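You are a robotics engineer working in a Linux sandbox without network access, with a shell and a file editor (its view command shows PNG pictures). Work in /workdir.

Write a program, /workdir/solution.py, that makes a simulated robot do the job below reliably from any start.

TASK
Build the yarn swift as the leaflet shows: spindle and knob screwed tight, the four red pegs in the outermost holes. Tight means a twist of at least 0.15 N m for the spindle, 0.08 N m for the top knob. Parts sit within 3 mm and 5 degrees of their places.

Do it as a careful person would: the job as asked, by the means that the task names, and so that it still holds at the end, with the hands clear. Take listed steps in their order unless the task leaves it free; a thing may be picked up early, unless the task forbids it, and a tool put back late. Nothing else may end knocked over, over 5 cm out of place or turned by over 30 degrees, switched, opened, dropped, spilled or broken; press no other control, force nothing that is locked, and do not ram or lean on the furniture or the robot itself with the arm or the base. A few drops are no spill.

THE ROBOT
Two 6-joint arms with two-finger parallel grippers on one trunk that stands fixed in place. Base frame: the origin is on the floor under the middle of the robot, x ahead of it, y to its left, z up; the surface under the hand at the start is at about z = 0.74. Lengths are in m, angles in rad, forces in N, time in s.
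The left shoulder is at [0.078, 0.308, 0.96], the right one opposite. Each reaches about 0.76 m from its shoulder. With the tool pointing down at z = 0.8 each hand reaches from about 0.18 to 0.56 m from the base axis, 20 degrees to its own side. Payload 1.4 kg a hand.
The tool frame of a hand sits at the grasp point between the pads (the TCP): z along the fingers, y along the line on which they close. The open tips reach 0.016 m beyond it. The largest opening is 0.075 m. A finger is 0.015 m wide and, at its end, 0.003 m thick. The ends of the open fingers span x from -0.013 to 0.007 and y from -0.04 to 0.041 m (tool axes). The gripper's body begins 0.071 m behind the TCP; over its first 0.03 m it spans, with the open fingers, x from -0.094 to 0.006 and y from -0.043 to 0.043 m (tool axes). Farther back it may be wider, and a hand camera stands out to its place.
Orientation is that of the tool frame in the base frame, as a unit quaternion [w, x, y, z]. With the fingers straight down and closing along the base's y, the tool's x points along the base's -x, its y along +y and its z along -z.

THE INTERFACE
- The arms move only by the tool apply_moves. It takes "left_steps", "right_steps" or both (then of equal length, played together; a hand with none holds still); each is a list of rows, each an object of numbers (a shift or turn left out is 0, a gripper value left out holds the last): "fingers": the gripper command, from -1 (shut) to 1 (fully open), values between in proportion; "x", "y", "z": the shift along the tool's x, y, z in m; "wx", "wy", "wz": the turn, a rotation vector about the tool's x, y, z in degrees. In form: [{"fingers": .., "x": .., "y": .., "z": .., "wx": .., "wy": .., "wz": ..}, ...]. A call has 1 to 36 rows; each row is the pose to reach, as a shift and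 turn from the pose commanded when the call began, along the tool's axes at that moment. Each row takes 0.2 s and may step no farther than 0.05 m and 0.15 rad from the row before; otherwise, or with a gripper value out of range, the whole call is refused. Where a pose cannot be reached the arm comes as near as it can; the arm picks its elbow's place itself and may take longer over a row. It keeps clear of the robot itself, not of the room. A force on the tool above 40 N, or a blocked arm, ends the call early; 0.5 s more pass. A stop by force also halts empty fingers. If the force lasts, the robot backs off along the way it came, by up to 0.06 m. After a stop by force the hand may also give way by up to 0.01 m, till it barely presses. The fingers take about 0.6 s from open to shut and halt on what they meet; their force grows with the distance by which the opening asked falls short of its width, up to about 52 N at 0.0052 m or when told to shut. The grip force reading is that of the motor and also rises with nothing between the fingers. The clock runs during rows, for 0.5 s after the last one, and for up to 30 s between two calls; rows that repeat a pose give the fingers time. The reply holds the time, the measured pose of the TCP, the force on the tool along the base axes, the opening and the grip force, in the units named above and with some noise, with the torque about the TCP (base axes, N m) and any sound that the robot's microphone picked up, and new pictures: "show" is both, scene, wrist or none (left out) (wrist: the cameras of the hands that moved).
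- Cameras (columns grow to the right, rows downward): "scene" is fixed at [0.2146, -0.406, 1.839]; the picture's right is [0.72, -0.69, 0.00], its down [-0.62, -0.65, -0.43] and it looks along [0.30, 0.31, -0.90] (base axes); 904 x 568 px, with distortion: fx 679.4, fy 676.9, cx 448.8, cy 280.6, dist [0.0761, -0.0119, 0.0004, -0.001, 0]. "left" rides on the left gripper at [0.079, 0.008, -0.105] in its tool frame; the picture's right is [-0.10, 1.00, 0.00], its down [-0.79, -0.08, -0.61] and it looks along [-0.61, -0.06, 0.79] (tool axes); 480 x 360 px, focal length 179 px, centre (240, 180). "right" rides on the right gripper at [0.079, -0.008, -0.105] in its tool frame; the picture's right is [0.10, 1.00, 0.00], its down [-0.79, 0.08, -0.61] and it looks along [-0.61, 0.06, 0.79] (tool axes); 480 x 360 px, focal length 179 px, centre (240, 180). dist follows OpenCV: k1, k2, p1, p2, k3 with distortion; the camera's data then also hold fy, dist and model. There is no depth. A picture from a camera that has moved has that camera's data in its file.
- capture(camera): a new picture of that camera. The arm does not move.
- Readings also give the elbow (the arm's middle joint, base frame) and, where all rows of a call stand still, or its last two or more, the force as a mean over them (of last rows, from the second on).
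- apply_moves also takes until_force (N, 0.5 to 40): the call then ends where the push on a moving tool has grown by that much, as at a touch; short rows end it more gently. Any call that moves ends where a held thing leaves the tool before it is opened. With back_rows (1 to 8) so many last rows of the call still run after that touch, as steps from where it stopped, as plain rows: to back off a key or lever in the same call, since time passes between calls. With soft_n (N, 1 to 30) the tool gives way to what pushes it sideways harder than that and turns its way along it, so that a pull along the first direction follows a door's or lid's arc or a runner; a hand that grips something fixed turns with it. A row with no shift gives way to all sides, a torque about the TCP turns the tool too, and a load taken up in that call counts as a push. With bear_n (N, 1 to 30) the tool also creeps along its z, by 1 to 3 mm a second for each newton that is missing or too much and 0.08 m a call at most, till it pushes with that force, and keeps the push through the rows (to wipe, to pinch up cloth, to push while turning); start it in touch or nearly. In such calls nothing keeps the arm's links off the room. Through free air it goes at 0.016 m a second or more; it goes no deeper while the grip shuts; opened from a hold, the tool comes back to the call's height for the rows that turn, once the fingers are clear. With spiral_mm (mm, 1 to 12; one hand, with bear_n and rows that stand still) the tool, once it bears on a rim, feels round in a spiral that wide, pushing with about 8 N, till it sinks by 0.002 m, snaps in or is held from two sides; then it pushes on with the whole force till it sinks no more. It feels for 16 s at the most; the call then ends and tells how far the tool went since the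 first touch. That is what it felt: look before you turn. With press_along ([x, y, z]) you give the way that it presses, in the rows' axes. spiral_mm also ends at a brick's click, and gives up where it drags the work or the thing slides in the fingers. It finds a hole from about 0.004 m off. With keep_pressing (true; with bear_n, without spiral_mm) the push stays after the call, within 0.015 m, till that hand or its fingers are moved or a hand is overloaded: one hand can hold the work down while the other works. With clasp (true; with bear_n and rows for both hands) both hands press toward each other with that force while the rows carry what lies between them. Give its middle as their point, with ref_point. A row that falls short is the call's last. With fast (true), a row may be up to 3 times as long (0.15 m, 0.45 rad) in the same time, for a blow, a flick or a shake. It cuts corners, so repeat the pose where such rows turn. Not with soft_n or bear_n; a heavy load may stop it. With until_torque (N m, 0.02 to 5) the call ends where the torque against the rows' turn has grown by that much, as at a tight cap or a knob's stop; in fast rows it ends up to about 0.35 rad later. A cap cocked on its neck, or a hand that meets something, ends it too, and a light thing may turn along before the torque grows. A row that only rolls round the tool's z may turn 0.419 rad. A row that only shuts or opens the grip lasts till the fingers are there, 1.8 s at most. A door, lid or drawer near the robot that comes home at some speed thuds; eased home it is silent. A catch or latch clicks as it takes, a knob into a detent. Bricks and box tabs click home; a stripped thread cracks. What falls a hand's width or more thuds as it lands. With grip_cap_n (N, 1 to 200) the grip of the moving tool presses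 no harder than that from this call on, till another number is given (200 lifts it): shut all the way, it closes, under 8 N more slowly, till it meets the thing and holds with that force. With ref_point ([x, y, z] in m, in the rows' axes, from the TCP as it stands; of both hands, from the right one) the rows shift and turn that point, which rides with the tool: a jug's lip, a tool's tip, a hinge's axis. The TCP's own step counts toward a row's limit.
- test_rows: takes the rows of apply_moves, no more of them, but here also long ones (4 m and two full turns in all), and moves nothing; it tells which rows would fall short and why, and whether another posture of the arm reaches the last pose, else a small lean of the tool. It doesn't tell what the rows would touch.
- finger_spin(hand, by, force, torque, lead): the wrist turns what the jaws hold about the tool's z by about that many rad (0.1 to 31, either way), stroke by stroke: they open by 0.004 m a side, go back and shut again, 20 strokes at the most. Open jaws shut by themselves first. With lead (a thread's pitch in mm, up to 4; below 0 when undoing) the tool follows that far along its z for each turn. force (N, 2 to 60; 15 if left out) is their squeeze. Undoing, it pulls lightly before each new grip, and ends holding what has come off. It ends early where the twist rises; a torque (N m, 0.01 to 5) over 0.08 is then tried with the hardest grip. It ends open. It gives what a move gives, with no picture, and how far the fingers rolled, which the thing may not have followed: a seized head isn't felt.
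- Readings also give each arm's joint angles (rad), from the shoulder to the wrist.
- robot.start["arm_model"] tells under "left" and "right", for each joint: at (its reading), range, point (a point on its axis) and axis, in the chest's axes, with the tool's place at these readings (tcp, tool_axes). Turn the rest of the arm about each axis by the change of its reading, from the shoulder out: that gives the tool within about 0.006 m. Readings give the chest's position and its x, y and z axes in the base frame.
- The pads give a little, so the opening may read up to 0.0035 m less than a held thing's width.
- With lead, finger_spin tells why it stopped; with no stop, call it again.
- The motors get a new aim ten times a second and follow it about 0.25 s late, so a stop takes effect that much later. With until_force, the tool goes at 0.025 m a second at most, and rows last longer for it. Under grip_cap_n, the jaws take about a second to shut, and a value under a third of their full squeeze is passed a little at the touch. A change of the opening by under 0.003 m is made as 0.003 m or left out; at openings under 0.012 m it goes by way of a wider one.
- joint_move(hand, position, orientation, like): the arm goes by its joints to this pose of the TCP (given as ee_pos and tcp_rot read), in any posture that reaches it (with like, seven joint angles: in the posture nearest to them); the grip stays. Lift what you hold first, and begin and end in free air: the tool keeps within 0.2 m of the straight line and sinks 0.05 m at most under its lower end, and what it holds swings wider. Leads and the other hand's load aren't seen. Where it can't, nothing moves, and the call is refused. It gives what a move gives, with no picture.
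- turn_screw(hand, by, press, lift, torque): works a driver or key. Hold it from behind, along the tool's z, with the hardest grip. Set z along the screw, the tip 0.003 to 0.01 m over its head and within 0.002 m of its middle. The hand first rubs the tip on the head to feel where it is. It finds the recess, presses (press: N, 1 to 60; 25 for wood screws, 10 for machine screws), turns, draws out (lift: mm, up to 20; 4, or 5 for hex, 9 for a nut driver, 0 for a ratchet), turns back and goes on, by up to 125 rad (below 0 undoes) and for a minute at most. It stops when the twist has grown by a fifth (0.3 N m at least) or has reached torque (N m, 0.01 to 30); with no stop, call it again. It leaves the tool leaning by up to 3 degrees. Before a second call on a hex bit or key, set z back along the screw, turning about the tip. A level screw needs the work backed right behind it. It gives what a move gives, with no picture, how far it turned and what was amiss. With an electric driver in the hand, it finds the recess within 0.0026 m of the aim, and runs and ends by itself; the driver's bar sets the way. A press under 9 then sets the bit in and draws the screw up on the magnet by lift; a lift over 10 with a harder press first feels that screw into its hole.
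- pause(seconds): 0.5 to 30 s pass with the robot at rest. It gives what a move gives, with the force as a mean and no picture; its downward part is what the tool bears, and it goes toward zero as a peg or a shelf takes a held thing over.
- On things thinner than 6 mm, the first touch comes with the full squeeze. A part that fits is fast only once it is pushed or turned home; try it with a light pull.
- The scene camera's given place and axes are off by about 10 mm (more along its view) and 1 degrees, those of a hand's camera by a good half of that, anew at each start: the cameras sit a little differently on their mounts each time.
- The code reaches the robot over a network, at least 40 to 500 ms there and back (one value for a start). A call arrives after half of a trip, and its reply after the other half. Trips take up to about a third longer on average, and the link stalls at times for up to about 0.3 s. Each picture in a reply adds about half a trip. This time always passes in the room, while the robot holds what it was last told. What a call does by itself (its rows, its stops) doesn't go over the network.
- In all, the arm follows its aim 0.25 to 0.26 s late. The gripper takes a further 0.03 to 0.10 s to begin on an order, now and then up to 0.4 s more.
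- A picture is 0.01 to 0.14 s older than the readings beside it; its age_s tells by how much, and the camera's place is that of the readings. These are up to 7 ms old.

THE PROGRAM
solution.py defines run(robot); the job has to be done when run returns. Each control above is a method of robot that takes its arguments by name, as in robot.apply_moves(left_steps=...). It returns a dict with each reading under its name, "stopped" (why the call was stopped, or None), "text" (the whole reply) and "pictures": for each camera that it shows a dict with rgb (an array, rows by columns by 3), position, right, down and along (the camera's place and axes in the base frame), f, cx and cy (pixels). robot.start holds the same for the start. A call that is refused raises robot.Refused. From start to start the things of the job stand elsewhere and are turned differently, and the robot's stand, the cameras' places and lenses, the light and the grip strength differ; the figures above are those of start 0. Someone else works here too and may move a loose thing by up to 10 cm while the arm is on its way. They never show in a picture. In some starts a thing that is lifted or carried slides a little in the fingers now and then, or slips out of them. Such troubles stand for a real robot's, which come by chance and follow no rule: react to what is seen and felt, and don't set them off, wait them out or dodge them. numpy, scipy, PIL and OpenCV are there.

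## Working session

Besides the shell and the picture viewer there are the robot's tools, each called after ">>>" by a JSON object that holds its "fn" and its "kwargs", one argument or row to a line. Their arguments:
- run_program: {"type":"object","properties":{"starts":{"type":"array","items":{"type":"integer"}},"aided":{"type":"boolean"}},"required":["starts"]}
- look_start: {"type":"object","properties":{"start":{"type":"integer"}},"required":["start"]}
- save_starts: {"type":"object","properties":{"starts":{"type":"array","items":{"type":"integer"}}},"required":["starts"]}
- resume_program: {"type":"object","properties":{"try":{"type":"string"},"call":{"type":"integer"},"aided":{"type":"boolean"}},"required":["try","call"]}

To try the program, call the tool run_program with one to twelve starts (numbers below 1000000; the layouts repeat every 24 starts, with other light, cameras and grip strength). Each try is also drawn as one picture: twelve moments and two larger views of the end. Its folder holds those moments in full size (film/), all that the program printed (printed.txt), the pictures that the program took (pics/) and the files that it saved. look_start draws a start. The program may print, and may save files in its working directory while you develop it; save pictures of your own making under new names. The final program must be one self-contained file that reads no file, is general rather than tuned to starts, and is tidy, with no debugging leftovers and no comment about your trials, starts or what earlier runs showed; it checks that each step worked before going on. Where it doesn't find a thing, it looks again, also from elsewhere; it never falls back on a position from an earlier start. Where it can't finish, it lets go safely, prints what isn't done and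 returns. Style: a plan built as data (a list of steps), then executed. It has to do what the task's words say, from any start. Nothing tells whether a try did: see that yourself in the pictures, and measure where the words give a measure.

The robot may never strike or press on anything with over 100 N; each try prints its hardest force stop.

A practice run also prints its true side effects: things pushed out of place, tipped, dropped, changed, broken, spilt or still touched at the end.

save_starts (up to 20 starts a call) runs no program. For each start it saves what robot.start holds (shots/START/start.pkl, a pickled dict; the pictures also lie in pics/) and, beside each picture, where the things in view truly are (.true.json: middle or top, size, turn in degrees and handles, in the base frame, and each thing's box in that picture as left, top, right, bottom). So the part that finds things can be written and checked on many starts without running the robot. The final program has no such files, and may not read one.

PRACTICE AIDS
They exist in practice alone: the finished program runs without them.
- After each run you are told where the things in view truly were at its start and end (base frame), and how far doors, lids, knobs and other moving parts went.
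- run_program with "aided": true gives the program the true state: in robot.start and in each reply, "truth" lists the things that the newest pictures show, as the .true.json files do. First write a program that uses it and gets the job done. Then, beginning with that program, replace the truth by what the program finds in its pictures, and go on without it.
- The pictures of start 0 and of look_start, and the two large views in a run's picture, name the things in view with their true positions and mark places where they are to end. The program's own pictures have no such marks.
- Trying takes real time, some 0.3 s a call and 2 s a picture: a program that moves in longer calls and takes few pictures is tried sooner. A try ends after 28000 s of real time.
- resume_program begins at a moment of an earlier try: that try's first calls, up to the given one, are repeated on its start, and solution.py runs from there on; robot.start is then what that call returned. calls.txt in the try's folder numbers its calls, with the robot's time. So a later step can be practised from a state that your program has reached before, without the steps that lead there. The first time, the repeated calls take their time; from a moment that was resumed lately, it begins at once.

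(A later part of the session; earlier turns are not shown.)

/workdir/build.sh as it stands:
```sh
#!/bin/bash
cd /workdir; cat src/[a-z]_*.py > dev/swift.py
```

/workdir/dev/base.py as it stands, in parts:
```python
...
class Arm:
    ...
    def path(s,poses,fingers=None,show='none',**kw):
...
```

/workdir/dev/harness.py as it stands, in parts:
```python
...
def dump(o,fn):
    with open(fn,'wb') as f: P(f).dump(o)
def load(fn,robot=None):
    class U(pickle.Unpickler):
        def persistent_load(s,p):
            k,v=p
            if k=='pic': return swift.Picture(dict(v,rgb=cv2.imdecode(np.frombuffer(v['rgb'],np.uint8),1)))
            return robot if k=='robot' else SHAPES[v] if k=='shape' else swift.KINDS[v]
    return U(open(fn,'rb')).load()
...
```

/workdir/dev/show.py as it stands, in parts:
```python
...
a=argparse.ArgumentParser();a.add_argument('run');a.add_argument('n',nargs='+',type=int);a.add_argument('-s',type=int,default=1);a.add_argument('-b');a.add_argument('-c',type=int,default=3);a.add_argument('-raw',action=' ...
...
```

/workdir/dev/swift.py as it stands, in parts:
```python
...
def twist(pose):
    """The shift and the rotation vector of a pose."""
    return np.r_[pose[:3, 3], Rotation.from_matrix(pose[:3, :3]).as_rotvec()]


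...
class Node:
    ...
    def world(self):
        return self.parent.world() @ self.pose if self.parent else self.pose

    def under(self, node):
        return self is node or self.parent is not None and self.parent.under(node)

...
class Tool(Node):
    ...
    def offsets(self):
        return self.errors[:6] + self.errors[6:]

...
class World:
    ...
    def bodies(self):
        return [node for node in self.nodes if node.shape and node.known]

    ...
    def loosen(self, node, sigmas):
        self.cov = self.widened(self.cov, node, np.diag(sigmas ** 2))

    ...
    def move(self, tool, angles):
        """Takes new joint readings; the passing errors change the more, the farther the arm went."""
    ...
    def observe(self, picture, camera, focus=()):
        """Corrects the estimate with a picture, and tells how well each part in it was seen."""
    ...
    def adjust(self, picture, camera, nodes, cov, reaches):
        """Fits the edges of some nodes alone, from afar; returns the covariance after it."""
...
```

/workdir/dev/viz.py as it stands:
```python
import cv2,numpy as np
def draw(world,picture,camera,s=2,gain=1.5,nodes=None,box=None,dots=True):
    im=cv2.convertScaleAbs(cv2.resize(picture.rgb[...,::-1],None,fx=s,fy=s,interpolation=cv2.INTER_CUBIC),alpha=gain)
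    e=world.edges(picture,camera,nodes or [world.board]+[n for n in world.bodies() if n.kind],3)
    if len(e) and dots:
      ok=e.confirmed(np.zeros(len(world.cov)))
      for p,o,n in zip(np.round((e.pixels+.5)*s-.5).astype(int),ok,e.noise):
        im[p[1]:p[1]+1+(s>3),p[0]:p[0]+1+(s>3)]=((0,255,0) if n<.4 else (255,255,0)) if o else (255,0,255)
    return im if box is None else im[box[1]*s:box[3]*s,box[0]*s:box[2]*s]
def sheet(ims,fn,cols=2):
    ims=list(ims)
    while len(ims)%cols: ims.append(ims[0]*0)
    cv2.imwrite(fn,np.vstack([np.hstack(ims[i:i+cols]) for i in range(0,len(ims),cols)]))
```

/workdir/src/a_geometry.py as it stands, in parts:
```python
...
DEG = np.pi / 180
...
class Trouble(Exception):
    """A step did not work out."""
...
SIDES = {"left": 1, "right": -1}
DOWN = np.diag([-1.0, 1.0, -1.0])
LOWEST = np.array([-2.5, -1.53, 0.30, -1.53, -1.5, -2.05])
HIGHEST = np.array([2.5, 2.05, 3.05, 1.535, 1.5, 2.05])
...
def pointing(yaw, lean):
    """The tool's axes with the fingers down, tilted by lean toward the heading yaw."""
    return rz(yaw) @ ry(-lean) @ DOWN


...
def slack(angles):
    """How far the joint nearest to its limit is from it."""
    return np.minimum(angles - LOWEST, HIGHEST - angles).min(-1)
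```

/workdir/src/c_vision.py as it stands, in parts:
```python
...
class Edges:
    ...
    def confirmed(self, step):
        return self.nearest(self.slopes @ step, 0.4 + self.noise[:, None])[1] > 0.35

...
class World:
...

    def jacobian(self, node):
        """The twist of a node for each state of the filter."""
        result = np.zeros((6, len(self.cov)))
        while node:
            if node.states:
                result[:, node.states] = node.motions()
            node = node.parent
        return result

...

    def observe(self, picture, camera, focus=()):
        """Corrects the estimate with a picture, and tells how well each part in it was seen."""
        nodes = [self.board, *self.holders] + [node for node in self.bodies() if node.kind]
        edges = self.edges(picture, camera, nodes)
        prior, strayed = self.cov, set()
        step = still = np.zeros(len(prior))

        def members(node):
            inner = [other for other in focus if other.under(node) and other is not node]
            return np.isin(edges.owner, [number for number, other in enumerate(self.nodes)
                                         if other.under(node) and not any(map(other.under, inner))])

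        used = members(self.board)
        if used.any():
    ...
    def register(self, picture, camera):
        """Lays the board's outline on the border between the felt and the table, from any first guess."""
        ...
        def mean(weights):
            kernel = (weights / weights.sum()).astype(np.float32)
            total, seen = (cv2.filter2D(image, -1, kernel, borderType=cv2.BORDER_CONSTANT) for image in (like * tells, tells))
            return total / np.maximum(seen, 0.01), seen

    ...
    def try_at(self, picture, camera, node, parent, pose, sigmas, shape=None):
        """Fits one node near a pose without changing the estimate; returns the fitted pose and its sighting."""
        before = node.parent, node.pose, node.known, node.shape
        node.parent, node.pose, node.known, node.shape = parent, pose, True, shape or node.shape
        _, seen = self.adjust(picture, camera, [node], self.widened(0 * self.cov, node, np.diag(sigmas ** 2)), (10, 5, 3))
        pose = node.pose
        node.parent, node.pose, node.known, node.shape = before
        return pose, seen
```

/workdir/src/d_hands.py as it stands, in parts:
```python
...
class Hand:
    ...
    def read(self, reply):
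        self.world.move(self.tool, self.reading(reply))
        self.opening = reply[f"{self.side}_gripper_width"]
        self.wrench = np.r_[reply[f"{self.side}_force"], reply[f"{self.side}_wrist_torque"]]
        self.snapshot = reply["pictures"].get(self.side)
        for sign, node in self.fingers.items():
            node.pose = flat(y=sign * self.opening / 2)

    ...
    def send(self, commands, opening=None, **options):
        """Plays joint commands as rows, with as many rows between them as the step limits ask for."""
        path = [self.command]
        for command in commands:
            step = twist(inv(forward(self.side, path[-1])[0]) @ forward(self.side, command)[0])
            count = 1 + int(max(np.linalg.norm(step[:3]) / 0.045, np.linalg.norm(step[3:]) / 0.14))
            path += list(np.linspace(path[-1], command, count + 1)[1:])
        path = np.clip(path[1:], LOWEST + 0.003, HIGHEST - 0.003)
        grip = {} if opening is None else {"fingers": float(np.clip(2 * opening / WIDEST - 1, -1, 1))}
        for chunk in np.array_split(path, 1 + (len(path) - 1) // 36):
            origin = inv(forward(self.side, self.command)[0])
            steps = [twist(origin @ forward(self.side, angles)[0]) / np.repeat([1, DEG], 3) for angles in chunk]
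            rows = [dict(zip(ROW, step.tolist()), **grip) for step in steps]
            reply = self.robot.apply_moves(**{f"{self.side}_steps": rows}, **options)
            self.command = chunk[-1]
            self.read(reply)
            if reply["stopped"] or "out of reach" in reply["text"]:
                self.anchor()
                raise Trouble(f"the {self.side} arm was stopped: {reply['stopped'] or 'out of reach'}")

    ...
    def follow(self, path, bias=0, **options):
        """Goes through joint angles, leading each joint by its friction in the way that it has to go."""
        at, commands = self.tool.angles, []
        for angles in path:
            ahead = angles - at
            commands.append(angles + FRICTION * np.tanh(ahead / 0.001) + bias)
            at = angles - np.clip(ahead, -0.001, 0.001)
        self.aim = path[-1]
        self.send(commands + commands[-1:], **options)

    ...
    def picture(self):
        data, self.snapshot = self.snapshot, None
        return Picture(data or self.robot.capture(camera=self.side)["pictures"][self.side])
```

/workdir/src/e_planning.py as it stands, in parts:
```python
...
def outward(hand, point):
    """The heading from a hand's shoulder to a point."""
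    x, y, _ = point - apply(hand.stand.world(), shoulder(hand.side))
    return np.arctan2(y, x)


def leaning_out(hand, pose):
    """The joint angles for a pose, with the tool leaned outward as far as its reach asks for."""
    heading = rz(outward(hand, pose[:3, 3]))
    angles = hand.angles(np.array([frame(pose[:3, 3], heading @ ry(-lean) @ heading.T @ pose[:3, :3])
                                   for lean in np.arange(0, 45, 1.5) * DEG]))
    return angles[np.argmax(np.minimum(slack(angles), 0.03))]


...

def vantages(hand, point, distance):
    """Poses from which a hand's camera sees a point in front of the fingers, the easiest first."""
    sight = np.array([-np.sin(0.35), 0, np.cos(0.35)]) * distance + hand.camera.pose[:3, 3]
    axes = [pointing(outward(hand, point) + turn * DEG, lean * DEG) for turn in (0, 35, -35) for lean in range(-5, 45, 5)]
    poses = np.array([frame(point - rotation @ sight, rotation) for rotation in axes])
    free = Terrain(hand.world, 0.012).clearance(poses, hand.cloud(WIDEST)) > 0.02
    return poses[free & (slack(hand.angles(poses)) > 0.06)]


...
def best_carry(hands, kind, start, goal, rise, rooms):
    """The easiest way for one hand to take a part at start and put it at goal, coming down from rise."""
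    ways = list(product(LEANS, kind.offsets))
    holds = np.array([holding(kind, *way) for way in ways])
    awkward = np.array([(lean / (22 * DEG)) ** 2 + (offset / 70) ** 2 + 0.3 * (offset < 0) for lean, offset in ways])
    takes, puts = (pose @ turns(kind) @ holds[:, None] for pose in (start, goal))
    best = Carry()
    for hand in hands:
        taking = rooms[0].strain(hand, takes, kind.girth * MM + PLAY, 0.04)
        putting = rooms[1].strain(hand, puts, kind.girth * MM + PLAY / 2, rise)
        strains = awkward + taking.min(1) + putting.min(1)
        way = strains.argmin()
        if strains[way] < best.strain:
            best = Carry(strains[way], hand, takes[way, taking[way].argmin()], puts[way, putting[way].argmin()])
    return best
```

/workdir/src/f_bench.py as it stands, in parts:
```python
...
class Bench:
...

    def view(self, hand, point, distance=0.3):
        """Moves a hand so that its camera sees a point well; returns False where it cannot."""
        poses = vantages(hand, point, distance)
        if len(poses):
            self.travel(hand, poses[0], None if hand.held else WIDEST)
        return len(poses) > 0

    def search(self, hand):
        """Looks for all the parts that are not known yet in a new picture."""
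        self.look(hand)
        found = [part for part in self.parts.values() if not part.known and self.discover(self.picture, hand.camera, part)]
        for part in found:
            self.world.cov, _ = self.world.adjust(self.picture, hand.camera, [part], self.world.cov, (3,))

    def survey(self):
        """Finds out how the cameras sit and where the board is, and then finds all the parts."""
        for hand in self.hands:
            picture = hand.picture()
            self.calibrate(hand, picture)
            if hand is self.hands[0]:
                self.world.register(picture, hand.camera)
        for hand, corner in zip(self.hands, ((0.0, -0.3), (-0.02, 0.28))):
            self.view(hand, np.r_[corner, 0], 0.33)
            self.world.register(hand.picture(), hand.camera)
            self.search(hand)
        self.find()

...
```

View /workdir/tmp/w.png

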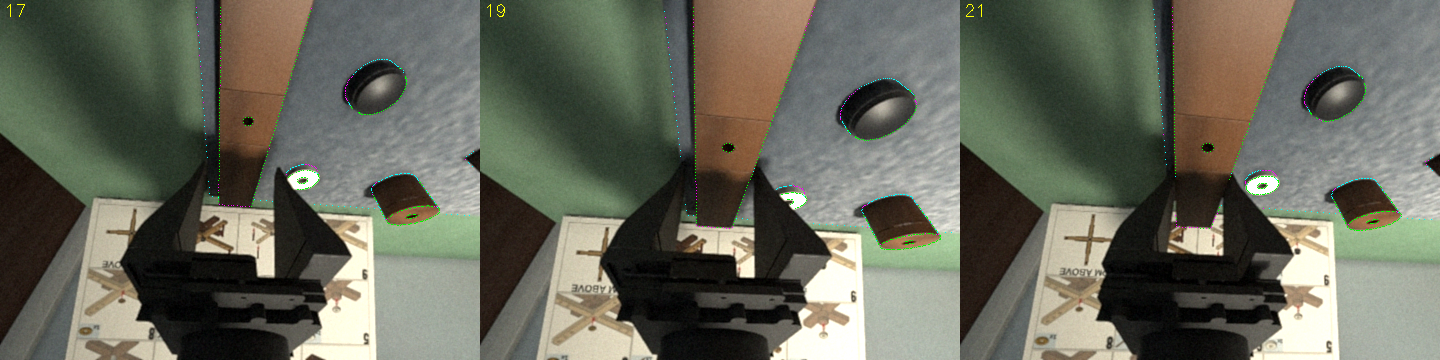

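>>> {"fn": "run_program", "kwargs": {
  "starts": [9,1],
  "aided": true
}}

```text
start 9: the program ran to its end; ended at 60 s after 21 calls; force stops 1, the hardest at 40 N; side effects: ys cross is still touched; picture: runs/013_start9/film.png
truly, at the start (base frame, m): studded foot middle [0.485, 0.0, 0.763], turned -90.0 degrees; cross foot middle [0.475, -0.335, 0.758], turned 0.0 degrees; wooden collar middle [0.576, -0.112, 0.768], turned 89.0 degrees; bearing ring middle [0.472, -0.403, 0.744], turned 140.0 degrees; lower arm middle [0.278, 0.0, 0.757], turned -90.0 degrees; upper arm middle [0.338, 0.0, 0.757], turned -90.0 degrees; brass washer middle [0.305, -0.27, 0.758], turned -90.0 degrees; skein peg middle [0.56, 0.325, 0.796], turned -90.0 degrees; skein peg middle [0.49, 0.325, 0.796], turned -90.0 degrees; skein peg middle [0.56, 0.27, 0.796], turned -90.0 degrees; skein peg middle [0.49, 0.27, 0.796], turned -90.0 degrees; spindle middle [0.56, 0.19, 0.788], turned -90.0 degrees; top knob middle [0.45, -0.255, 0.757], turned -90.0 degrees; tea towel middle [0.402, 0.501, 0.76], its own corners [[0.445, 0.488, 0.741], [0.481, 0.608, 0.742], [0.404, 0.588, 0.742], [0.287, 0.444, 0.741]], 24% lying open; work board middle [0.43, 0.0, 0.752], turned -90.0 degrees
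truly, at the end (base frame, m): studded foot middle [0.485, 0.001, 0.763], turned -90.0 degrees; cross foot middle [0.468, -0.012, 0.779], turned 0.0 degrees; wooden collar middle [0.576, -0.112, 0.768], turned 89.0 degrees; bearing ring middle [0.472, -0.403, 0.744], turned 140.0 degrees; lower arm middle [0.278, 0.0, 0.757], turned -90.0 degrees; upper arm middle [0.338, 0.0, 0.757], turned -90.0 degrees; brass washer middle [0.305, -0.27, 0.758], turned -90.0 degrees; skein peg middle [0.56, 0.325, 0.796], turned -90.0 degrees; skein peg middle [0.49, 0.325, 0.796], turned -90.0 degrees; skein peg middle [0.56, 0.27, 0.796], turned -90.0 degrees; skein peg middle [0.49, 0.27, 0.796], turned -90.0 degrees; spindle middle [0.56, 0.19, 0.788], turned -90.0 degrees; top knob middle [0.45, -0.255, 0.757], turned -90.0 degrees; work board middle [0.43, 0.0, 0.752], turned -90.0 degrees; tea towel middle [0.402, 0.501, 0.76], its own corners [[0.445, 0.488, 0.741], [0.481, 0.608, 0.742], [0.404, 0.588, 0.742], [0.287, 0.444, 0.741]], 24% lying open; swift leaflet middle [0.731, -0.335, 0.873], turned -90.0 degrees
snap 10 studd [-1, 0, 0] cross [-1, -2, 0] lower [-1, 1, 0] upper [-1, 0, 0] colla [0, -1, 0] ring [-1, -2, 0] washe [-2, 0, 0] knob [-1, -1, 1] spind [0, 0, 0] peg 1 [0, 0, 0] peg 2 [1, 0, 0] peg 3 [1, 0, 0] peg 4 [1, 0, 0]
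0.013910055160522461 1.1465611600775651 right [  79.8 -336.8   20. ] [90.1 -0.2 20. ] 15.007627885551036
   look[11] all 0.92 tool [ 1.5  1.9  1.1 -6.6  6.8 -0.7] cross foot 139 0.94
   look[12] all 0.92 tool [ 0.1  0.7 -0.3 -3.4  1.2 -0.6] cross foot 160 0.99
   look[13] all 0.88 tool [ 0.4 -0.6  0.1  1.6 -0.2  0.8] cross foot 169 0.93
   look[14] all 0.88 tool [ 0.3 -0.7  0.4  1.5  1.3  1.9] cross foot 170 0.93
open 0.0394 [ 0.04 -0.    0.01  3.11 -0.   -0.41]
   look[16] all 0.89 tool [ 0.9  0.3  0.6 -3.2  2.9 -0.5] cross foot 148 0.89
snap 16 [ 0.2  -0.5  -2.    0.   -0.1  -0.01]
   look[17] all 0.88 tool [ 5.8 -5.1  2.7 14.9 10.1 13.3] studded foot 338 1.00 cross foot 102 0.86 STRAYED
   look[18] all 0.15 tool [ 2.8  0.6  0.5 -0.8 10.   1.7] studded foot 349 0.00 cross foot 101 0.87
26 [  1.    2.1  30.6 -12.7  33.5  -4.9] [  4.    1.4  30.2 -13.8  18.5  -5.1] [-9.4 -6.2  4.7]
   look[19] all 0.83 tool [ 1.1 -1.9 -4.   1.3  5.3  3.2] studded foot 362 0.86 STRAYED cross foot 109 0.98
25 [ 13.8   9.6  18.1  15.2 -23.1  -3.5] [ 16.6  13.6  22.1  16.3 -30.2  -2.5] [-26.9 -17.1   2.5]
   [20] apply_moves stopped in row 4 (right hand): the force on the tool passed its limit at 40 N (the readings are from after the stop); the commanded pose is now the measured one []
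the right arm was stopped: stopped in row 4 (right hand): the force on the tool passed its limit at 40 N (the readings are from after the stop); the commanded pose is now the measured one
21 studd [1, 2, 0] cross [2, 4, 2] lower [-1, 1, 0] upper [-1, 1, 0] colla [0, 0, 0] ring [-1, -2, 0] washe [-2, 0, 0] knob [-1, 0, 1] spind [0, 0, 0] peg 1 [0, 0, 0] peg 2 [1, 0, 0] peg 3 [1, 0, 0] peg 4 [1, 0, 0]

start 1: the program ran to its end; ended at 75 s after 24 calls; force stops 0; side effects: ys cross is still touched; picture: runs/013_start1/film.png
truly, at the start (base frame, m): studded foot middle [0.485, 0.0, 0.763], turned -90.0 degrees; cross foot middle [0.512, -0.352, 0.758], turned -178.0 degrees; wooden collar middle [0.556, -0.158, 0.768], turned -5.0 degrees; bearing ring middle [0.365, -0.437, 0.744], turned -1.0 degrees; lower arm middle [0.278, 0.0, 0.757], turned -90.0 degrees; upper arm middle [0.338, 0.0, 0.757], turned -90.0 degrees; brass washer middle [0.305, -0.27, 0.758], turned -90.0 degrees; skein peg middle [0.56, 0.325, 0.796], turned -90.0 degrees; skein peg middle [0.49, 0.325, 0.796], turned -90.0 degrees; skein peg middle [0.56, 0.27, 0.796], turned -90.0 degrees; skein peg middle [0.49, 0.27, 0.796], turned -90.0 degrees; spindle middle [0.56, 0.19, 0.788], turned -90.0 degrees; top knob middle [0.45, -0.255, 0.757], turned -90.0 degrees; tea towel middle [0.402, 0.501, 0.76], its own corners [[0.445, 0.488, 0.741], [0.481, 0.608, 0.742], [0.404, 0.588, 0.742], [0.287, 0.444, 0.741]], 24% lying open; work board middle [0.43, 0.0, 0.752], turned -90.0 degrees; swift leaflet middle [0.745, -0.34, 0.873], turned -90.0 degrees
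truly, at the end (base frame, m): studded foot middle [0.485, 0.0, 0.763], turned -90.0 degrees; cross foot middle [0.481, -0.002, 0.779], turned -180.0 degrees; wooden collar middle [0.556, -0.158, 0.768], turned -5.0 degrees; bearing ring middle [0.365, -0.437, 0.744], turned -1.0 degrees; lower arm middle [0.278, 0.0, 0.757], turned -90.0 degrees; upper arm middle [0.338, 0.0, 0.757], turned -90.0 degrees; brass washer middle [0.305, -0.27, 0.758], turned -90.0 degrees; skein peg middle [0.56, 0.325, 0.796], turned -90.0 degrees; skein peg middle [0.49, 0.325, 0.796], turned -90.0 degrees; skein peg middle [0.56, 0.27, 0.796], turned -90.0 degrees; skein peg middle [0.49, 0.27, 0.796], turned -90.0 degrees; spindle middle [0.56, 0.19, 0.788], turned -90.0 degrees; top knob middle [0.45, -0.255, 0.757], turned -90.0 degrees; work board middle [0.43, 0.0, 0.752], turned -90.0 degrees; tea towel middle [0.402, 0.501, 0.76], its own corners [[0.445, 0.488, 0.741], [0.481, 0.608, 0.742], [0.404, 0.588, 0.742], [0.287, 0.444, 0.741]], 24% lying open; swift leaflet middle [0.745, -0.34, 0.873], turned -90.0 degrees
snap 11 studd [0, 0, 0] cross [-1, 0, 0] lower [-1, 0, 0] upper [0, 0, 0] colla [0, 0, 0] ring [-1, -2, 0] washe [-1, 0, 0] knob [-1, 0, 1] spind [0, 0, 0] peg 1 [1, 0, 0] peg 2 [0, 0, 0] peg 3 [0, 0, 0] peg 4 [1, 0, 0]
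0.014809846878051758 1.0759442674864594 right [ 116.6 -351.1   20. ] [90.2 -0.3 20. ] 14.99735630909108
   look[13] all 0.92 tool [ 2.9  1.5  0.6 -2.4 14.9 10.5] cross foot 135 0.97
   look[14] all 0.91 tool [ 0.7  1.4 -0.4  2.6  5.4  1.8] cross foot 155 0.94
   look[15] all 0.85 tool [ 1.1  2.3  0.1 -2.5  3.8 -1.8] cross foot 168 0.90
open 0.0394 [ 0.04  0.    0.01 -3.11 -0.    0.41]
   look[17] all 0.86 tool [ 1.  -1.9  0.6  5.6  4.  -0.2] cross foot 145 0.80
snap 17 [-0.4  -0.5  -3.1   0.01 -0.08 -0.02]
   look[18] all 0.55 tool [ 6.5 -7.1  1.2 14.2 26.4 -8.2] studded foot 306 0.75 cross foot 102 0.93
   look[19] all 0.89 tool [ -3.5  -4.1   1.8  12.  -15.7   5.1] studded foot 373 0.98 cross foot 92 0.92
26 [-0.8  0.5 24.3  1.   3.3 -0.1] [-4.9  4.7 22.9 11.  20.5 -3.7] [ 4.4  2.3 -0.3]
   look[20] all 0.90 tool [ 1.9 -1.5  1.3  6.3  4.6  0.4] studded foot 355 0.98 cross foot 95 0.94
25 [ 1.3  2.3 21.5  7.  -1.7  0.3] [ 2.8  3.8 19.9 13.1 -6.1 -1.3] [-10.7  -7.9  -1.1]
   look[21] all 0.89 tool [-0.   0.3 -2.1 -1.  -2.4 -0.1] studded foot 353 0.97 cross foot 95 0.92
25 [  2.5   2.5  19.4   5.7 -10.   -0.7] [ 2.8  2.1 21.3  3.9 -7.2  0.5] [-4.3 -2.5 -0.5]
   look[22] all 0.89 tool [-0.  -0.5 -0.7  0.5 -0.4  2.4] studded foot 357 0.96 cross foot 94 0.94
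15 [ 2.4  1.5 18.9  5.2 -7.1  2.5] [ 2.5  1.9 19.6  4.6 -6.8  0.5] [5.3 4.3 4.1]
   look[23] all 0.90 tool [-1.6 -0.  -1.2 -2.  -4.8 -2.1] studded foot 357 0.97 cross foot 94 0.95
5 [ 3.8  2.3 18.   5.  -8.7  0.7] [ 2.4  2.3 19.4  3.4 -3.9  3.4] [0.3 0.7 6.6]
   look[24] all 0.90 tool [ 0.2 -1.2 -0.8  1.7  2.   0.2] studded foot 355 0.98 cross foot 94 0.93
-3 [ 2.   0.9 18.6  1.2 -2.   5.7] [ 2.3  2.  19.4  2.4 -3.9  5. ] [-5.3 -3.7  8.8]
24 studd [0, -1, 0] cross [1, -1, -2] lower [-1, -1, 0] upper [-1, 0, 0] colla [0, -1, 0] ring [-1, -2, 0] washe [-1, 0, 0] knob [-1, -1, 1] spind [1, 0, 0] peg 1 [1, 0, 0] peg 2 [0, 0, 0] peg 3 [1, 0, 0] peg 4 [1, 0, 0]
```

```bash
cd /workdir && python3 dev/show.py 013_start9 17 18 19 && cp tmp/w.png tmp/a.png && python3 dev/show.py 013_start1 18 19 21 && python3 -c "
import cv2,numpy as np
cv2.imwrite('tmp/w.png',np.vstack([cv2.imread('tmp/a.png'),cv2.imread('tmp/w.png')]))"
```

```text
17 {'board': (47, 0.94), 'peg block': (55, 0.95), 'spindle holder': (95, 0.98), 'studded foot': (338, 1.0), 'cross foot': (102, 0.86, 'S'), 'collar': (169, 0.96), 'spindle': (143, 0.42)}
18 {'board': (46, 0.02), 'peg block': (75, 0.0), 'spindle holder': (94, 0.0), 'studded foot': (349, 0.0), 'cross foot': (101, 0.87), 'collar': (185, 0.06), 'spindle': (143, 0.34)}
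19 {'board': (43, 0.91), 'peg block': (52, 0.79), 'spindle holder': (90, 0.96), 'studded foot': (362, 0.86, 'S'), 'cross foot': (109, 0.98), 'collar': (164, 0.95), 'spindle': (139, 0.39)}
18 {'board': (46, 0.87), 'peg block': (77, 0.16), 'spindle holder': (93, 0.06), 'studded foot': (306, 0.75), 'cross foot': (102, 0.93), 'collar': (186, 0.55), 'spindle': (137, 0.19)}
19 {'board': (41, 0.95), 'peg block': (49, 0.92), 'spindle holder': (105, 0.98), 'studded foot': (373, 0.98), 'cross foot': (92, 0.92), 'collar': (212, 0.94), 'spindle': (148, 0.45)}
21 {'board': (40, 0.85), 'peg block': (69, 0.93), 'spindle holder': (94, 0.98), 'studded foot': (353, 0.97), 'cross foot': (95, 0.92), 'collar': (216, 0.96), 'spindle': (147, 0.5)}
```

View /workdir/tmp/w.png

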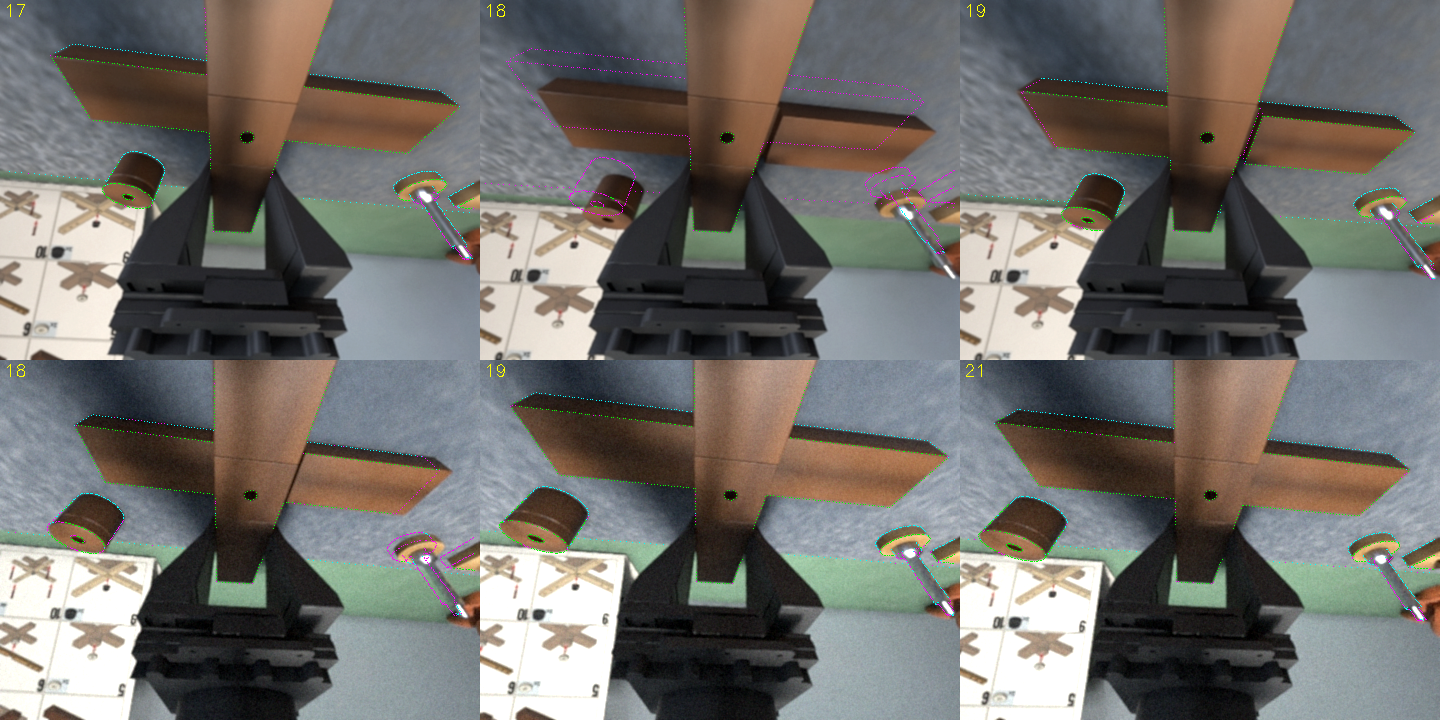

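```bash
cd /workdir && python3 - <<'E'
import pickle,numpy as np,json,glob
np.set_printoptions(precision=4,suppress=True,linewidth=200)
for run,ns in (('013_start9',(16,17,18,19,20)),('013_start1',(17,18,19,20,21))):
  L=pickle.load(open(f'/workdir/runs/{run}/log.pkl','rb'))
  for n,name,kw,r in L:
    if n in ns:
        t=[x['centre'] for x in r.get('truth') or [] if x['name']=='cross foot']
        print(n,name,r['time'],len(kw.get('right_steps',[])),np.array(r['right_ee_pos']),np.array(r['right_joint angles']),r['right_force'],t)
        if n in ns[1:3]:
            for row in kw['right_steps'][-6:]: print('     ',np.array(list(row.values())))
print(sorted(glob.glob('/workdir/runs/013_start9/pics/*'))[-6:])
for f in sorted(glob.glob('/workdir/runs/013_start9/pics/*right.json'))[-4:]: print(json.load(open(f)))
E
```

```text
16 apply_moves 48.4 5 [ 0.5107 -0.3375  0.7953] [-0.089  0.745  0.     1.543  0.553  1.541 -0.059] [0.2, -0.5, -2.0] [[0.474, -0.335, 0.784]]
17 apply_moves 54.5 26 [0.5182 0.0033 0.8074] [0.581 1.265 0.    0.501 1.121 1.703 0.588] [7.0, 4.8, -1.6] [[0.481, -0.009, 0.791]]
      [-0.0017  0.3419 -0.0181 -1.6204  1.9606  0.6601]
      [-0.      0.3447 -0.0184 -1.6471  1.9422  0.6642]
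      [-0.0039  0.3461 -0.0229 -2.3104  1.0289  0.8253]
      [-0.0014  0.3461 -0.0155 -2.3108  1.0288  0.8266]
      [-0.0001  0.3461 -0.0115 -2.3109  1.0293  0.8255]
      [-0.0001  0.3461 -0.0115 -2.3109  1.0293  0.8255]
18 apply_moves 56.2 4 [0.5212 0.0084 0.8059] [0.574 1.333 0.    0.372 1.176 1.665 0.595] [-9.4, -6.2, 4.7] [[0.469, -0.012, 0.779]]
      [ 0.0128 -0.0081  0.0237  1.5951  3.5911 -0.3212]
      [ 0.0224 -0.0106  0.0313  1.7025  5.8677 -0.1757]
      [ 0.0248 -0.0101  0.033   1.3655  6.5172 -0.046 ]
      [ 0.0248 -0.0101  0.033   1.3655  6.5172 -0.046 ]
19 apply_moves 57.7 3 [0.5118 0.0005 0.7912] [0.571 1.333 0.    0.426 1.175 1.667 0.592] [-26.9, -17.1, 2.5] [[0.469, -0.012, 0.779]]
20 apply_moves 59.4 5 [0.5121 0.003  0.7928] [0.574 1.342 0.    0.4   1.187 1.665 0.6  ] [-4.0, -2.4, 0.5] [[0.469, -0.012, 0.779]]
17 apply_moves 59.7 5 [ 0.5504 -0.355   0.7957] [-0.115  0.866  0.     1.328  0.613  1.52  -0.154] [-0.4, -0.5, -3.1] [[0.51, -0.353, 0.781]]
18 apply_moves 65.9 27 [0.5193 0.0097 0.8057] [0.59  1.248 0.    0.543 1.07  1.7   0.572] [10.2, 6.0, -2.4] [[0.478, -0.012, 0.792]]
      [-0.0035  0.3702 -0.0541 -3.433   1.3404  3.6031]
      [-0.0042  0.3713 -0.0509 -4.0206  0.374   3.7869]
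      [ 0.0066  0.3703 -0.028  -2.6643  2.6067  3.3611]
      [ 0.0055  0.3716 -0.0247 -3.2519  1.6405  3.5468]
      [ 0.0073  0.3717 -0.0198 -3.2517  1.6407  3.5465]
      [ 0.0073  0.3717 -0.0198 -3.2517  1.6407  3.5465]
19 apply_moves 67.5 4 [0.5269 0.0163 0.7975] [0.593 1.243 0.    0.592 0.984 1.705 0.576] [4.4, 2.3, -0.3] [[0.488, -0.005, 0.782]]
      [ 0.0069 -0.0016  0.0121  0.5952  0.9005 -0.1354]
      [ 0.0039  0.0026  0.0156 -0.0796 -0.3311  0.0861]
      [ 0.0028  0.0046  0.0183 -0.4194 -0.8818  0.1939]
      [ 0.0028  0.0046  0.0183 -0.4194 -0.8818  0.1939]
20 apply_moves 69.0 3 [0.5213 0.0185 0.7949] [0.597 1.253 0.    0.579 1.004 1.691 0.581] [-10.7, -7.9, -1.1] [[0.481, -0.004, 0.779]]
21 apply_moves 70.4 3 [0.5218 0.0192 0.7942] [0.595 1.267 0.    0.557 1.016 1.682 0.579] [-4.3, -2.5, -0.5] [[0.481, -0.003, 0.781]]
['/workdir/runs/013_start9/pics/026_right.json', '/workdir/runs/013_start9/pics/026_right.png', '/workdir/runs/013_start9/pics/027_right.json', '/workdir/runs/013_start9/pics/027_right.png', '/workdir/runs/013_start9/pics/028_right.json', '/workdir/runs/013_start9/pics/028_right.png']
{'position': [0.4125, -0.0064, 0.8859], 'right': [-0.0745, 0.9972, 0.0051], 'down': [0.5838, 0.0395, 0.8109], 'along': [0.8085, 0.0634, -0.5851], 'f': 179.4, 'cx': 240.0, 'cy': 180.0, 'age_s': 0.053}
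{'position': [0.4167, -0.0038, 0.8858], 'right': [-0.0711, 0.9965, 0.042], 'down': [0.5961, 0.0088, 0.8029], 'along': [0.7997, 0.0821, -0.5946], 'f': 179.4, 'cx': 240.0, 'cy': 180.0, 'age_s': 0.038}
{'position': [0.4113, -0.009, 0.8757], 'right': [-0.0696, 0.9974, 0.0157], 'down': [0.631, 0.0318, 0.7752], 'along': [0.7727, 0.0639, -0.6315], 'f': 179.4, 'cx': 240.0, 'cy': 180.0, 'age_s': 0.044}
{'position': [0.4111, -0.0066, 0.8772], 'right': [-0.0652, 0.9976, 0.0205], 'down': [0.6296, 0.0252, 0.7765], 'along': [0.7741, 0.0635, -0.6298], 'f': 179.4, 'cx': 240.0, 'cy': 180.0, 'age_s': 0.046}
```

```bash
cd /workdir && python3 - <<'E'
import pickle,numpy as np
s=pickle.load(open('shots/9/start.pkl','rb'))
for j in s['arm_model']['right']['joints'] if isinstance(s['arm_model']['right'],dict) and 'joints' in s['arm_model']['right'] else [s['arm_model']['right']]: print(j)
import sys; sys.path.insert(0,'dev')
from harness import *
from swift import *
for n in (17,18,19):
    W,pic,cam,focus=load(f'runs/013_start9/obs/{n:04d}.pkl');t=cam.parent
    print(n,t.angles,t.errors*1e3,np.sqrt(np.diag(W.cov)[t.states])*1e3, twist(focus[1].pose)*1e3)
L=pickle.load(open('runs/013_start9/log.pkl','rb'))
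for n,name,kw,r in L:
    if n in (18,19): print(r['text'][-700:])
E
```

```text
{'at': [0.16528, 0.08151, 0.0, 1.59366, 1.46171, 1.56521, 0.16598], 'range': [[-2.58309, 3.01942], [-1.53589, 2.05949], [0.0, 0.0], [0.03491, 3.05433], [-1.53589, 1.53589], [0.03491, 3.10669], [-2.05949, 2.05949]], 'point': [[0.06, -0.3, -0.0409], [0.0797, -0.2967, 0.0], [0.0797, -0.2967, 0.0], [0.1009, -0.2932, 0.2631], [0.3474, -0.252, 0.2973], [0.3867, -0.2455, 0.2234], [0.3479, -0.2518, 0.188]], 'axis': [[0.0, 0.0, 1.0], [-0.1645, 0.9864, 0.0], [0.0, 0.0, 0.0], [-0.1645, 0.9864, 0.0], [-0.1645, 0.9864, 0.0], [-0.9864, -0.1645, -0.0047], [0.0037, 0.0063, -1.0]], 'slides': [False, False, False, False, False, False, False], 'tcp': [0.3044, -0.2509, 0.0568], 'tool_axes': [[-1.0, 0.0008, -0.0037], [0.0008, 1.0, 0.0063], [0.0037, 0.0063, -1.0]]}
17 [ 0.58  1.27  0.49  1.12 -0.13 -0.59] [ -9.21  12.97  -1.56  45.47 -11.69  25.67  -0.03   0.04   0.03   0.01   0.06   0.02] [9.8  5.38 6.26 5.61 4.17 6.29 4.38 3.29 3.29 5.48 4.38 4.38] [   38.       0.02    10.26 -3115.51     1.55   395.58]
18 [ 0.57  1.33  0.37  1.18 -0.1  -0.6 ] [ -8.06  36.09 -28.77  48.13 -18.54   9.21  -4.06  -0.76   2.94   4.54   0.17   3.  ] [9.78 4.49 5.22 5.45 3.83 5.69 3.8  2.96 3.26 4.84 3.88 3.84] [  37.54   -0.8    13.05 3121.57  -23.08 -315.9 ]
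19 [ 0.57  1.33  0.43  1.17 -0.1  -0.59] [ -7.7   35.9  -29.32  48.73 -18.63   8.5   -2.27   0.4    3.37   7.39   4.53  -0.04] [9.78 4.47 5.18 5.4  3.8  5.65 3.43 2.75 3.3  4.48 3.71 3.81] [  37.7    -0.86   12.64 3120.94  -25.22 -323.59]
force: [1.9, 1.6, 0.0]
left_wrist_torque: [-0.01, 0.02, 0.02]
left_gripper_width: 0.0751
left_gripper_force: 0.1
left_joint angles: [-0.67, 0.005, 0.0, 1.848, 1.185, 1.564, -0.073]
left_elbow: [0.077, 0.313, 1.224]
right_ee_pos: [0.5212, 0.0084, 0.8059]
right_tcp_rot: [0.135, 0.017, 0.99, 0.032]
right_force: [-9.4, -6.2, 4.7]
right_wrist_torque: [-0.02, 0.12, 0.03]
right_gripper_width: 0.0394
right_gripper_force: 56.3
right_joint angles: [0.574, 1.333, 0.0, 0.372, 1.176, 1.665, 0.595]
right_elbow: [0.2919, -0.15, 1.022]
right joints allow a turn about the tool's z of: [1.396, 0.0]
chest position: [-0.0001, 0.0001, 0.9599]
chest axes: [[1.0, 0.0, 0.0001], [0.0, 1.0, 0.0], [-0.0001, 0.0, 1.0]]
orce: [1.3, 0.5, 0.4]
left_wrist_torque: [-0.01, 0.05, 0.0]
left_gripper_width: 0.0751
left_gripper_force: 0.1
left_joint angles: [-0.67, 0.003, 0.0, 1.848, 1.185, 1.564, -0.073]
left_elbow: [0.077, 0.313, 1.224]
right_ee_pos: [0.5118, 0.0005, 0.7912]
right_tcp_rot: [0.113, 0.015, 0.993, 0.017]
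right_force: [-26.9, -17.1, 2.5]
right_wrist_torque: [0.04, 0.05, -0.05]
right_gripper_width: 0.0394
right_gripper_force: 56.6
right_joint angles: [0.571, 1.333, 0.0, 0.426, 1.175, 1.667, 0.592]
right_elbow: [0.293, -0.15, 1.022]
right joints allow a turn about the tool's z of: [1.396, 0.0]
chest position: [-0.0001, 0.0001, 0.9599]
chest axes: [[1.0, 0.0, 0.0001], [0.0, 1.0, 0.0], [-0.0001, 0.0, 1.0]]
```

```bash
cd /workdir && python3 - <<'E'
import pickle,numpy as np
import sys; sys.path.insert(0,'dev')
from harness import *
from swift import *
W0,pic,cam,focus=load(f'runs/013_start9/obs/0017.pkl');W0.observe(pic,cam,focus);dump((W0,cam),'tmp/x.pkl');print(17,cam.parent.angles*1e3,twist(cam.parent.world())*1e3)
for n in (18,19):
    W,cam=load('tmp/x.pkl');t=cam.parent
    W1,pic,cam1,_=load(f'runs/013_start9/obs/{n:04d}.pkl');W.move(t,cam1.parent.angles);pre=t.world();o=t.offsets()
    W.loosen(t,np.r_[np.zeros(6),np.full(6,.04)])
    nodes=[W.board,*W.holders]+[k for k in W.bodies() if k.kind and k.under(W.board)]
    for i in range(2): cov,seen=W.adjust(pic,cam,nodes,W.cov,(40,20,10,5,3))
    print(n,t.angles*1e3,seen.share,'pred',pre[:3,3]*1e3,'true',t.world()[:3,3]*1e3,(t.offsets()-o)*1e3)
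L=pickle.load(open('runs/013_start9/log.pkl','rb'))
for n,name,kw,r in L:
    if n in (19,20):
        for row in kw['right_steps'][-6:]: print(n,'     ',np.array(list(row.values()))*[1e3,1e3,1e3,1,1,1])
E
```

```text
17 [ 580.77 1268.22  494.28 1124.5  -132.78 -587.99] [  84.48   -8.61   53.67   16.26 2896.05  -41.31]
18 [ 574.02 1332.85  371.78 1175.4   -96.57 -595.64] 0.8664343786295006 pred [87.25 -1.87 52.04] true [ 73.78 -11.98  40.02] [ -1.06 -92.4  234.18 -96.22   0.72   4.47]
19 [ 571.39 1329.19  433.19 1170.99  -96.31 -591.53] 0.8569767441860465 pred [ 77.69 -10.65  38.06] true [ 73.68 -12.11  39.95] [  1.98 -90.18 175.13 -94.64   2.84   0.61]
19       [-5.91 -0.14 -2.49 -0.01 -1.37 -0.35]
19       [-3.88 -2.36  0.68  0.41 -0.87 -0.52]
19       [-3.88 -2.36  0.68  0.41 -0.87 -0.52]
20       [ 5.33 -0.64  3.7   0.59  0.92  0.18]
20       [-2.53  4.94 -4.89 -0.49 -0.94  0.4 ]
20       [-5.89  7.84 -8.15 -1.01 -1.81  0.46]
20       [-6.68  8.8  -8.16 -1.17 -2.04  0.46]
20       [-6.68  8.8  -8.16 -1.17 -2.04  0.46]
```

```bash
cd /workdir && python3 - <<'E'
p='src/a_geometry.py';s=open(p).read()
s=s.replace("LOWEST = np.array([-2.5, -1.53, 0.30,","LOWEST = np.array([-2.5, -1.53, 0.5,")
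s=s.replace('''    """How far the joint nearest to its limit is from it."""
    return np.minimum(angles - LOWEST, HIGHEST - angles).min(-1)''','''    """How far the joint nearest to its limit is from it. A nearly straight elbow soon runs out of way."""
    return np.minimum((angles - LOWEST) * [1, 1, 0.2, 1, 1, 1], HIGHEST - angles).min(-1)''')
open(p,'w').write(s)
p='src/c_vision.py';s=open(p).read()
s=s.replace('''        nodes = [self.board, *self.holders] + [node for node in self.bodies() if node.kind]
        edges = self.edges(picture, camera, nodes)
        prior''','''        nodes = [self.board, *self.holders] + [node for node in self.bodies() if node.kind]
        self.locate(picture, camera, [node for node in nodes if node.under(self.board)])
        edges = self.edges(picture, camera, nodes)
        prior''')
s=s.replace('''    def observe(self, picture''','''    def locate(self, picture, camera, nodes):
        """Brings the camera's pose near enough to the truth that single edges can be told apart."""
        def agreement():
            edges = self.edges(picture, camera, nodes)
            return edges.confirmed(edges.search(self.cov, np.zeros(len(self.cov)))[0]).mean() if len(edges) > 60 else 1

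        before, memory = agreement(), self.memory()
        for doubt in (0.004, 0.012, 0.03) if before < 0.7 else ():
            self.loosen(camera.parent, np.repeat([0, doubt], 6))
            self.adjust(picture, camera, nodes, self.cov, (30, 12))
            if agreement() > max(before + 0.15, 0.65):
                return
            self.recall(memory)

    def observe(self, picture''')
s=s.replace('''    def jacobian(self''','''    def memory(self):
        return self.cov.copy(), [dict(vars(node)) for node in self.nodes]

    def recall(self, memory):
        self.cov = memory[0].copy()
        for node, state in zip(self.nodes, memory[1]):
            vars(node).update(state)

    def jacobian(self''')
s=s.replace('''        before = node.parent, node.pose, node.known, node.shape
''','''        memory = self.memory()
''').replace('''        node.parent, node.pose, node.known, node.shape = before
''','''        self.recall(memory)
''')
open(p,'w').write(s)
p='src/d_hands.py';s=open(p).read()
s=s.replace('''        at, commands = self.tool.angles, []
''','''        if slack(path[-1]) < -0.01:
            raise Trouble(f"the {self.side} arm does not reach far enough")
        at, commands = self.tool.angles, []
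''').replace("np.clip(path[1:], LOWEST + 0.003, HIGHEST - 0.003)","np.clip(path[1:], LOWEST - [0, 0, 0.08, 0, 0, 0], HIGHEST - 0.003)")
open(p,'w').write(s)
p='src/e_planning.py';s=open(p).read()
s=s.replace("def vantages(hand, point, distance):","def vantages(hand, point, distance, turn=0):").replace('''    axes = [pointing(outward(hand, point) + turn * DEG, lean * DEG) for turn in (0, 35, -35) for lean in range(-5, 45, 5)]''','''    axes = [pointing(outward(hand, point) + yaw * DEG, lean * DEG)
            for yaw in (turn, 0, 35, -35) for lean in range(-5, 45, 5)]''')
s=s.replace("np.minimum(slack(angles), 0.03)","np.minimum(slack(angles), 0.035)")
s=s.replace("(lean / (22 * DEG)) ** 2","(lean / (28 * DEG)) ** 2")
open(p,'w').write(s)
p='src/f_bench.py';s=open(p).read()
s=s.replace("def view(self, hand, point, distance=0.3):","def view(self, hand, point, distance=0.3, turn=0):").replace("vantages(hand, point, distance)","vantages(hand, point, distance, turn)")
s=s.replace('''        for hand, corner in zip(self.hands, ((0.0, -0.3), (-0.02, 0.28))):
            self.view(hand, np.r_[corner, 0], 0.33)
            self.world.register(hand.picture(), hand.camera)
            self.search(hand)
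''','''        for hand in self.hands:
            sign = SIDES[hand.side]
            self.view(hand, np.array([0, 0.29 * sign, 0]), 0.33)
            self.world.register(hand.picture(), hand.camera)
            self.search(hand)
            for spot, turn in (((0.06, 0.2 * sign, 0), 35), ((-0.04, 0.04 * sign, 0), -35)):
                if self.view(hand, np.array(spot), 0.26, turn * sign):
                    self.search(hand)
''')
open(p,'w').write(s)
E
./build.sh; python3 dev/show.py 013_start9 17 18 19 && python3 dev/show.py 013_start1 18 19
```

```text
17 {'board': (48, 0.92), 'peg block': (54, 0.96), 'spindle holder': (98, 1.0), 'studded foot': (336, 0.99), 'cross foot': (101, 0.88, 'S'), 'collar': (173, 0.98), 'spindle': (145, 0.41)}
18 {'board': (43, 0.93), 'peg block': (53, 0.96), 'spindle holder': (98, 0.96), 'studded foot': (368, 0.95), 'cross foot': (108, 0.98), 'collar': (162, 0.96), 'spindle': (143, 0.43)}
19 {'board': (43, 0.91), 'peg block': (52, 0.79), 'spindle holder': (92, 0.96), 'studded foot': (362, 0.86, 'S'), 'cross foot': (109, 0.98), 'collar': (165, 0.95), 'spindle': (139, 0.39)}
18 {'board': (44, 0.86), 'peg block': (57, 0.95), 'spindle holder': (97, 1.0), 'studded foot': (333, 0.96), 'cross foot': (102, 0.96), 'collar': (200, 0.92), 'spindle': (144, 0.53)}
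19 {'board': (41, 0.95), 'peg block': (49, 0.92), 'spindle holder': (102, 0.98), 'studded foot': (373, 0.98), 'cross foot': (92, 0.92), 'collar': (219, 0.94), 'spindle': (144, 0.44)}
```

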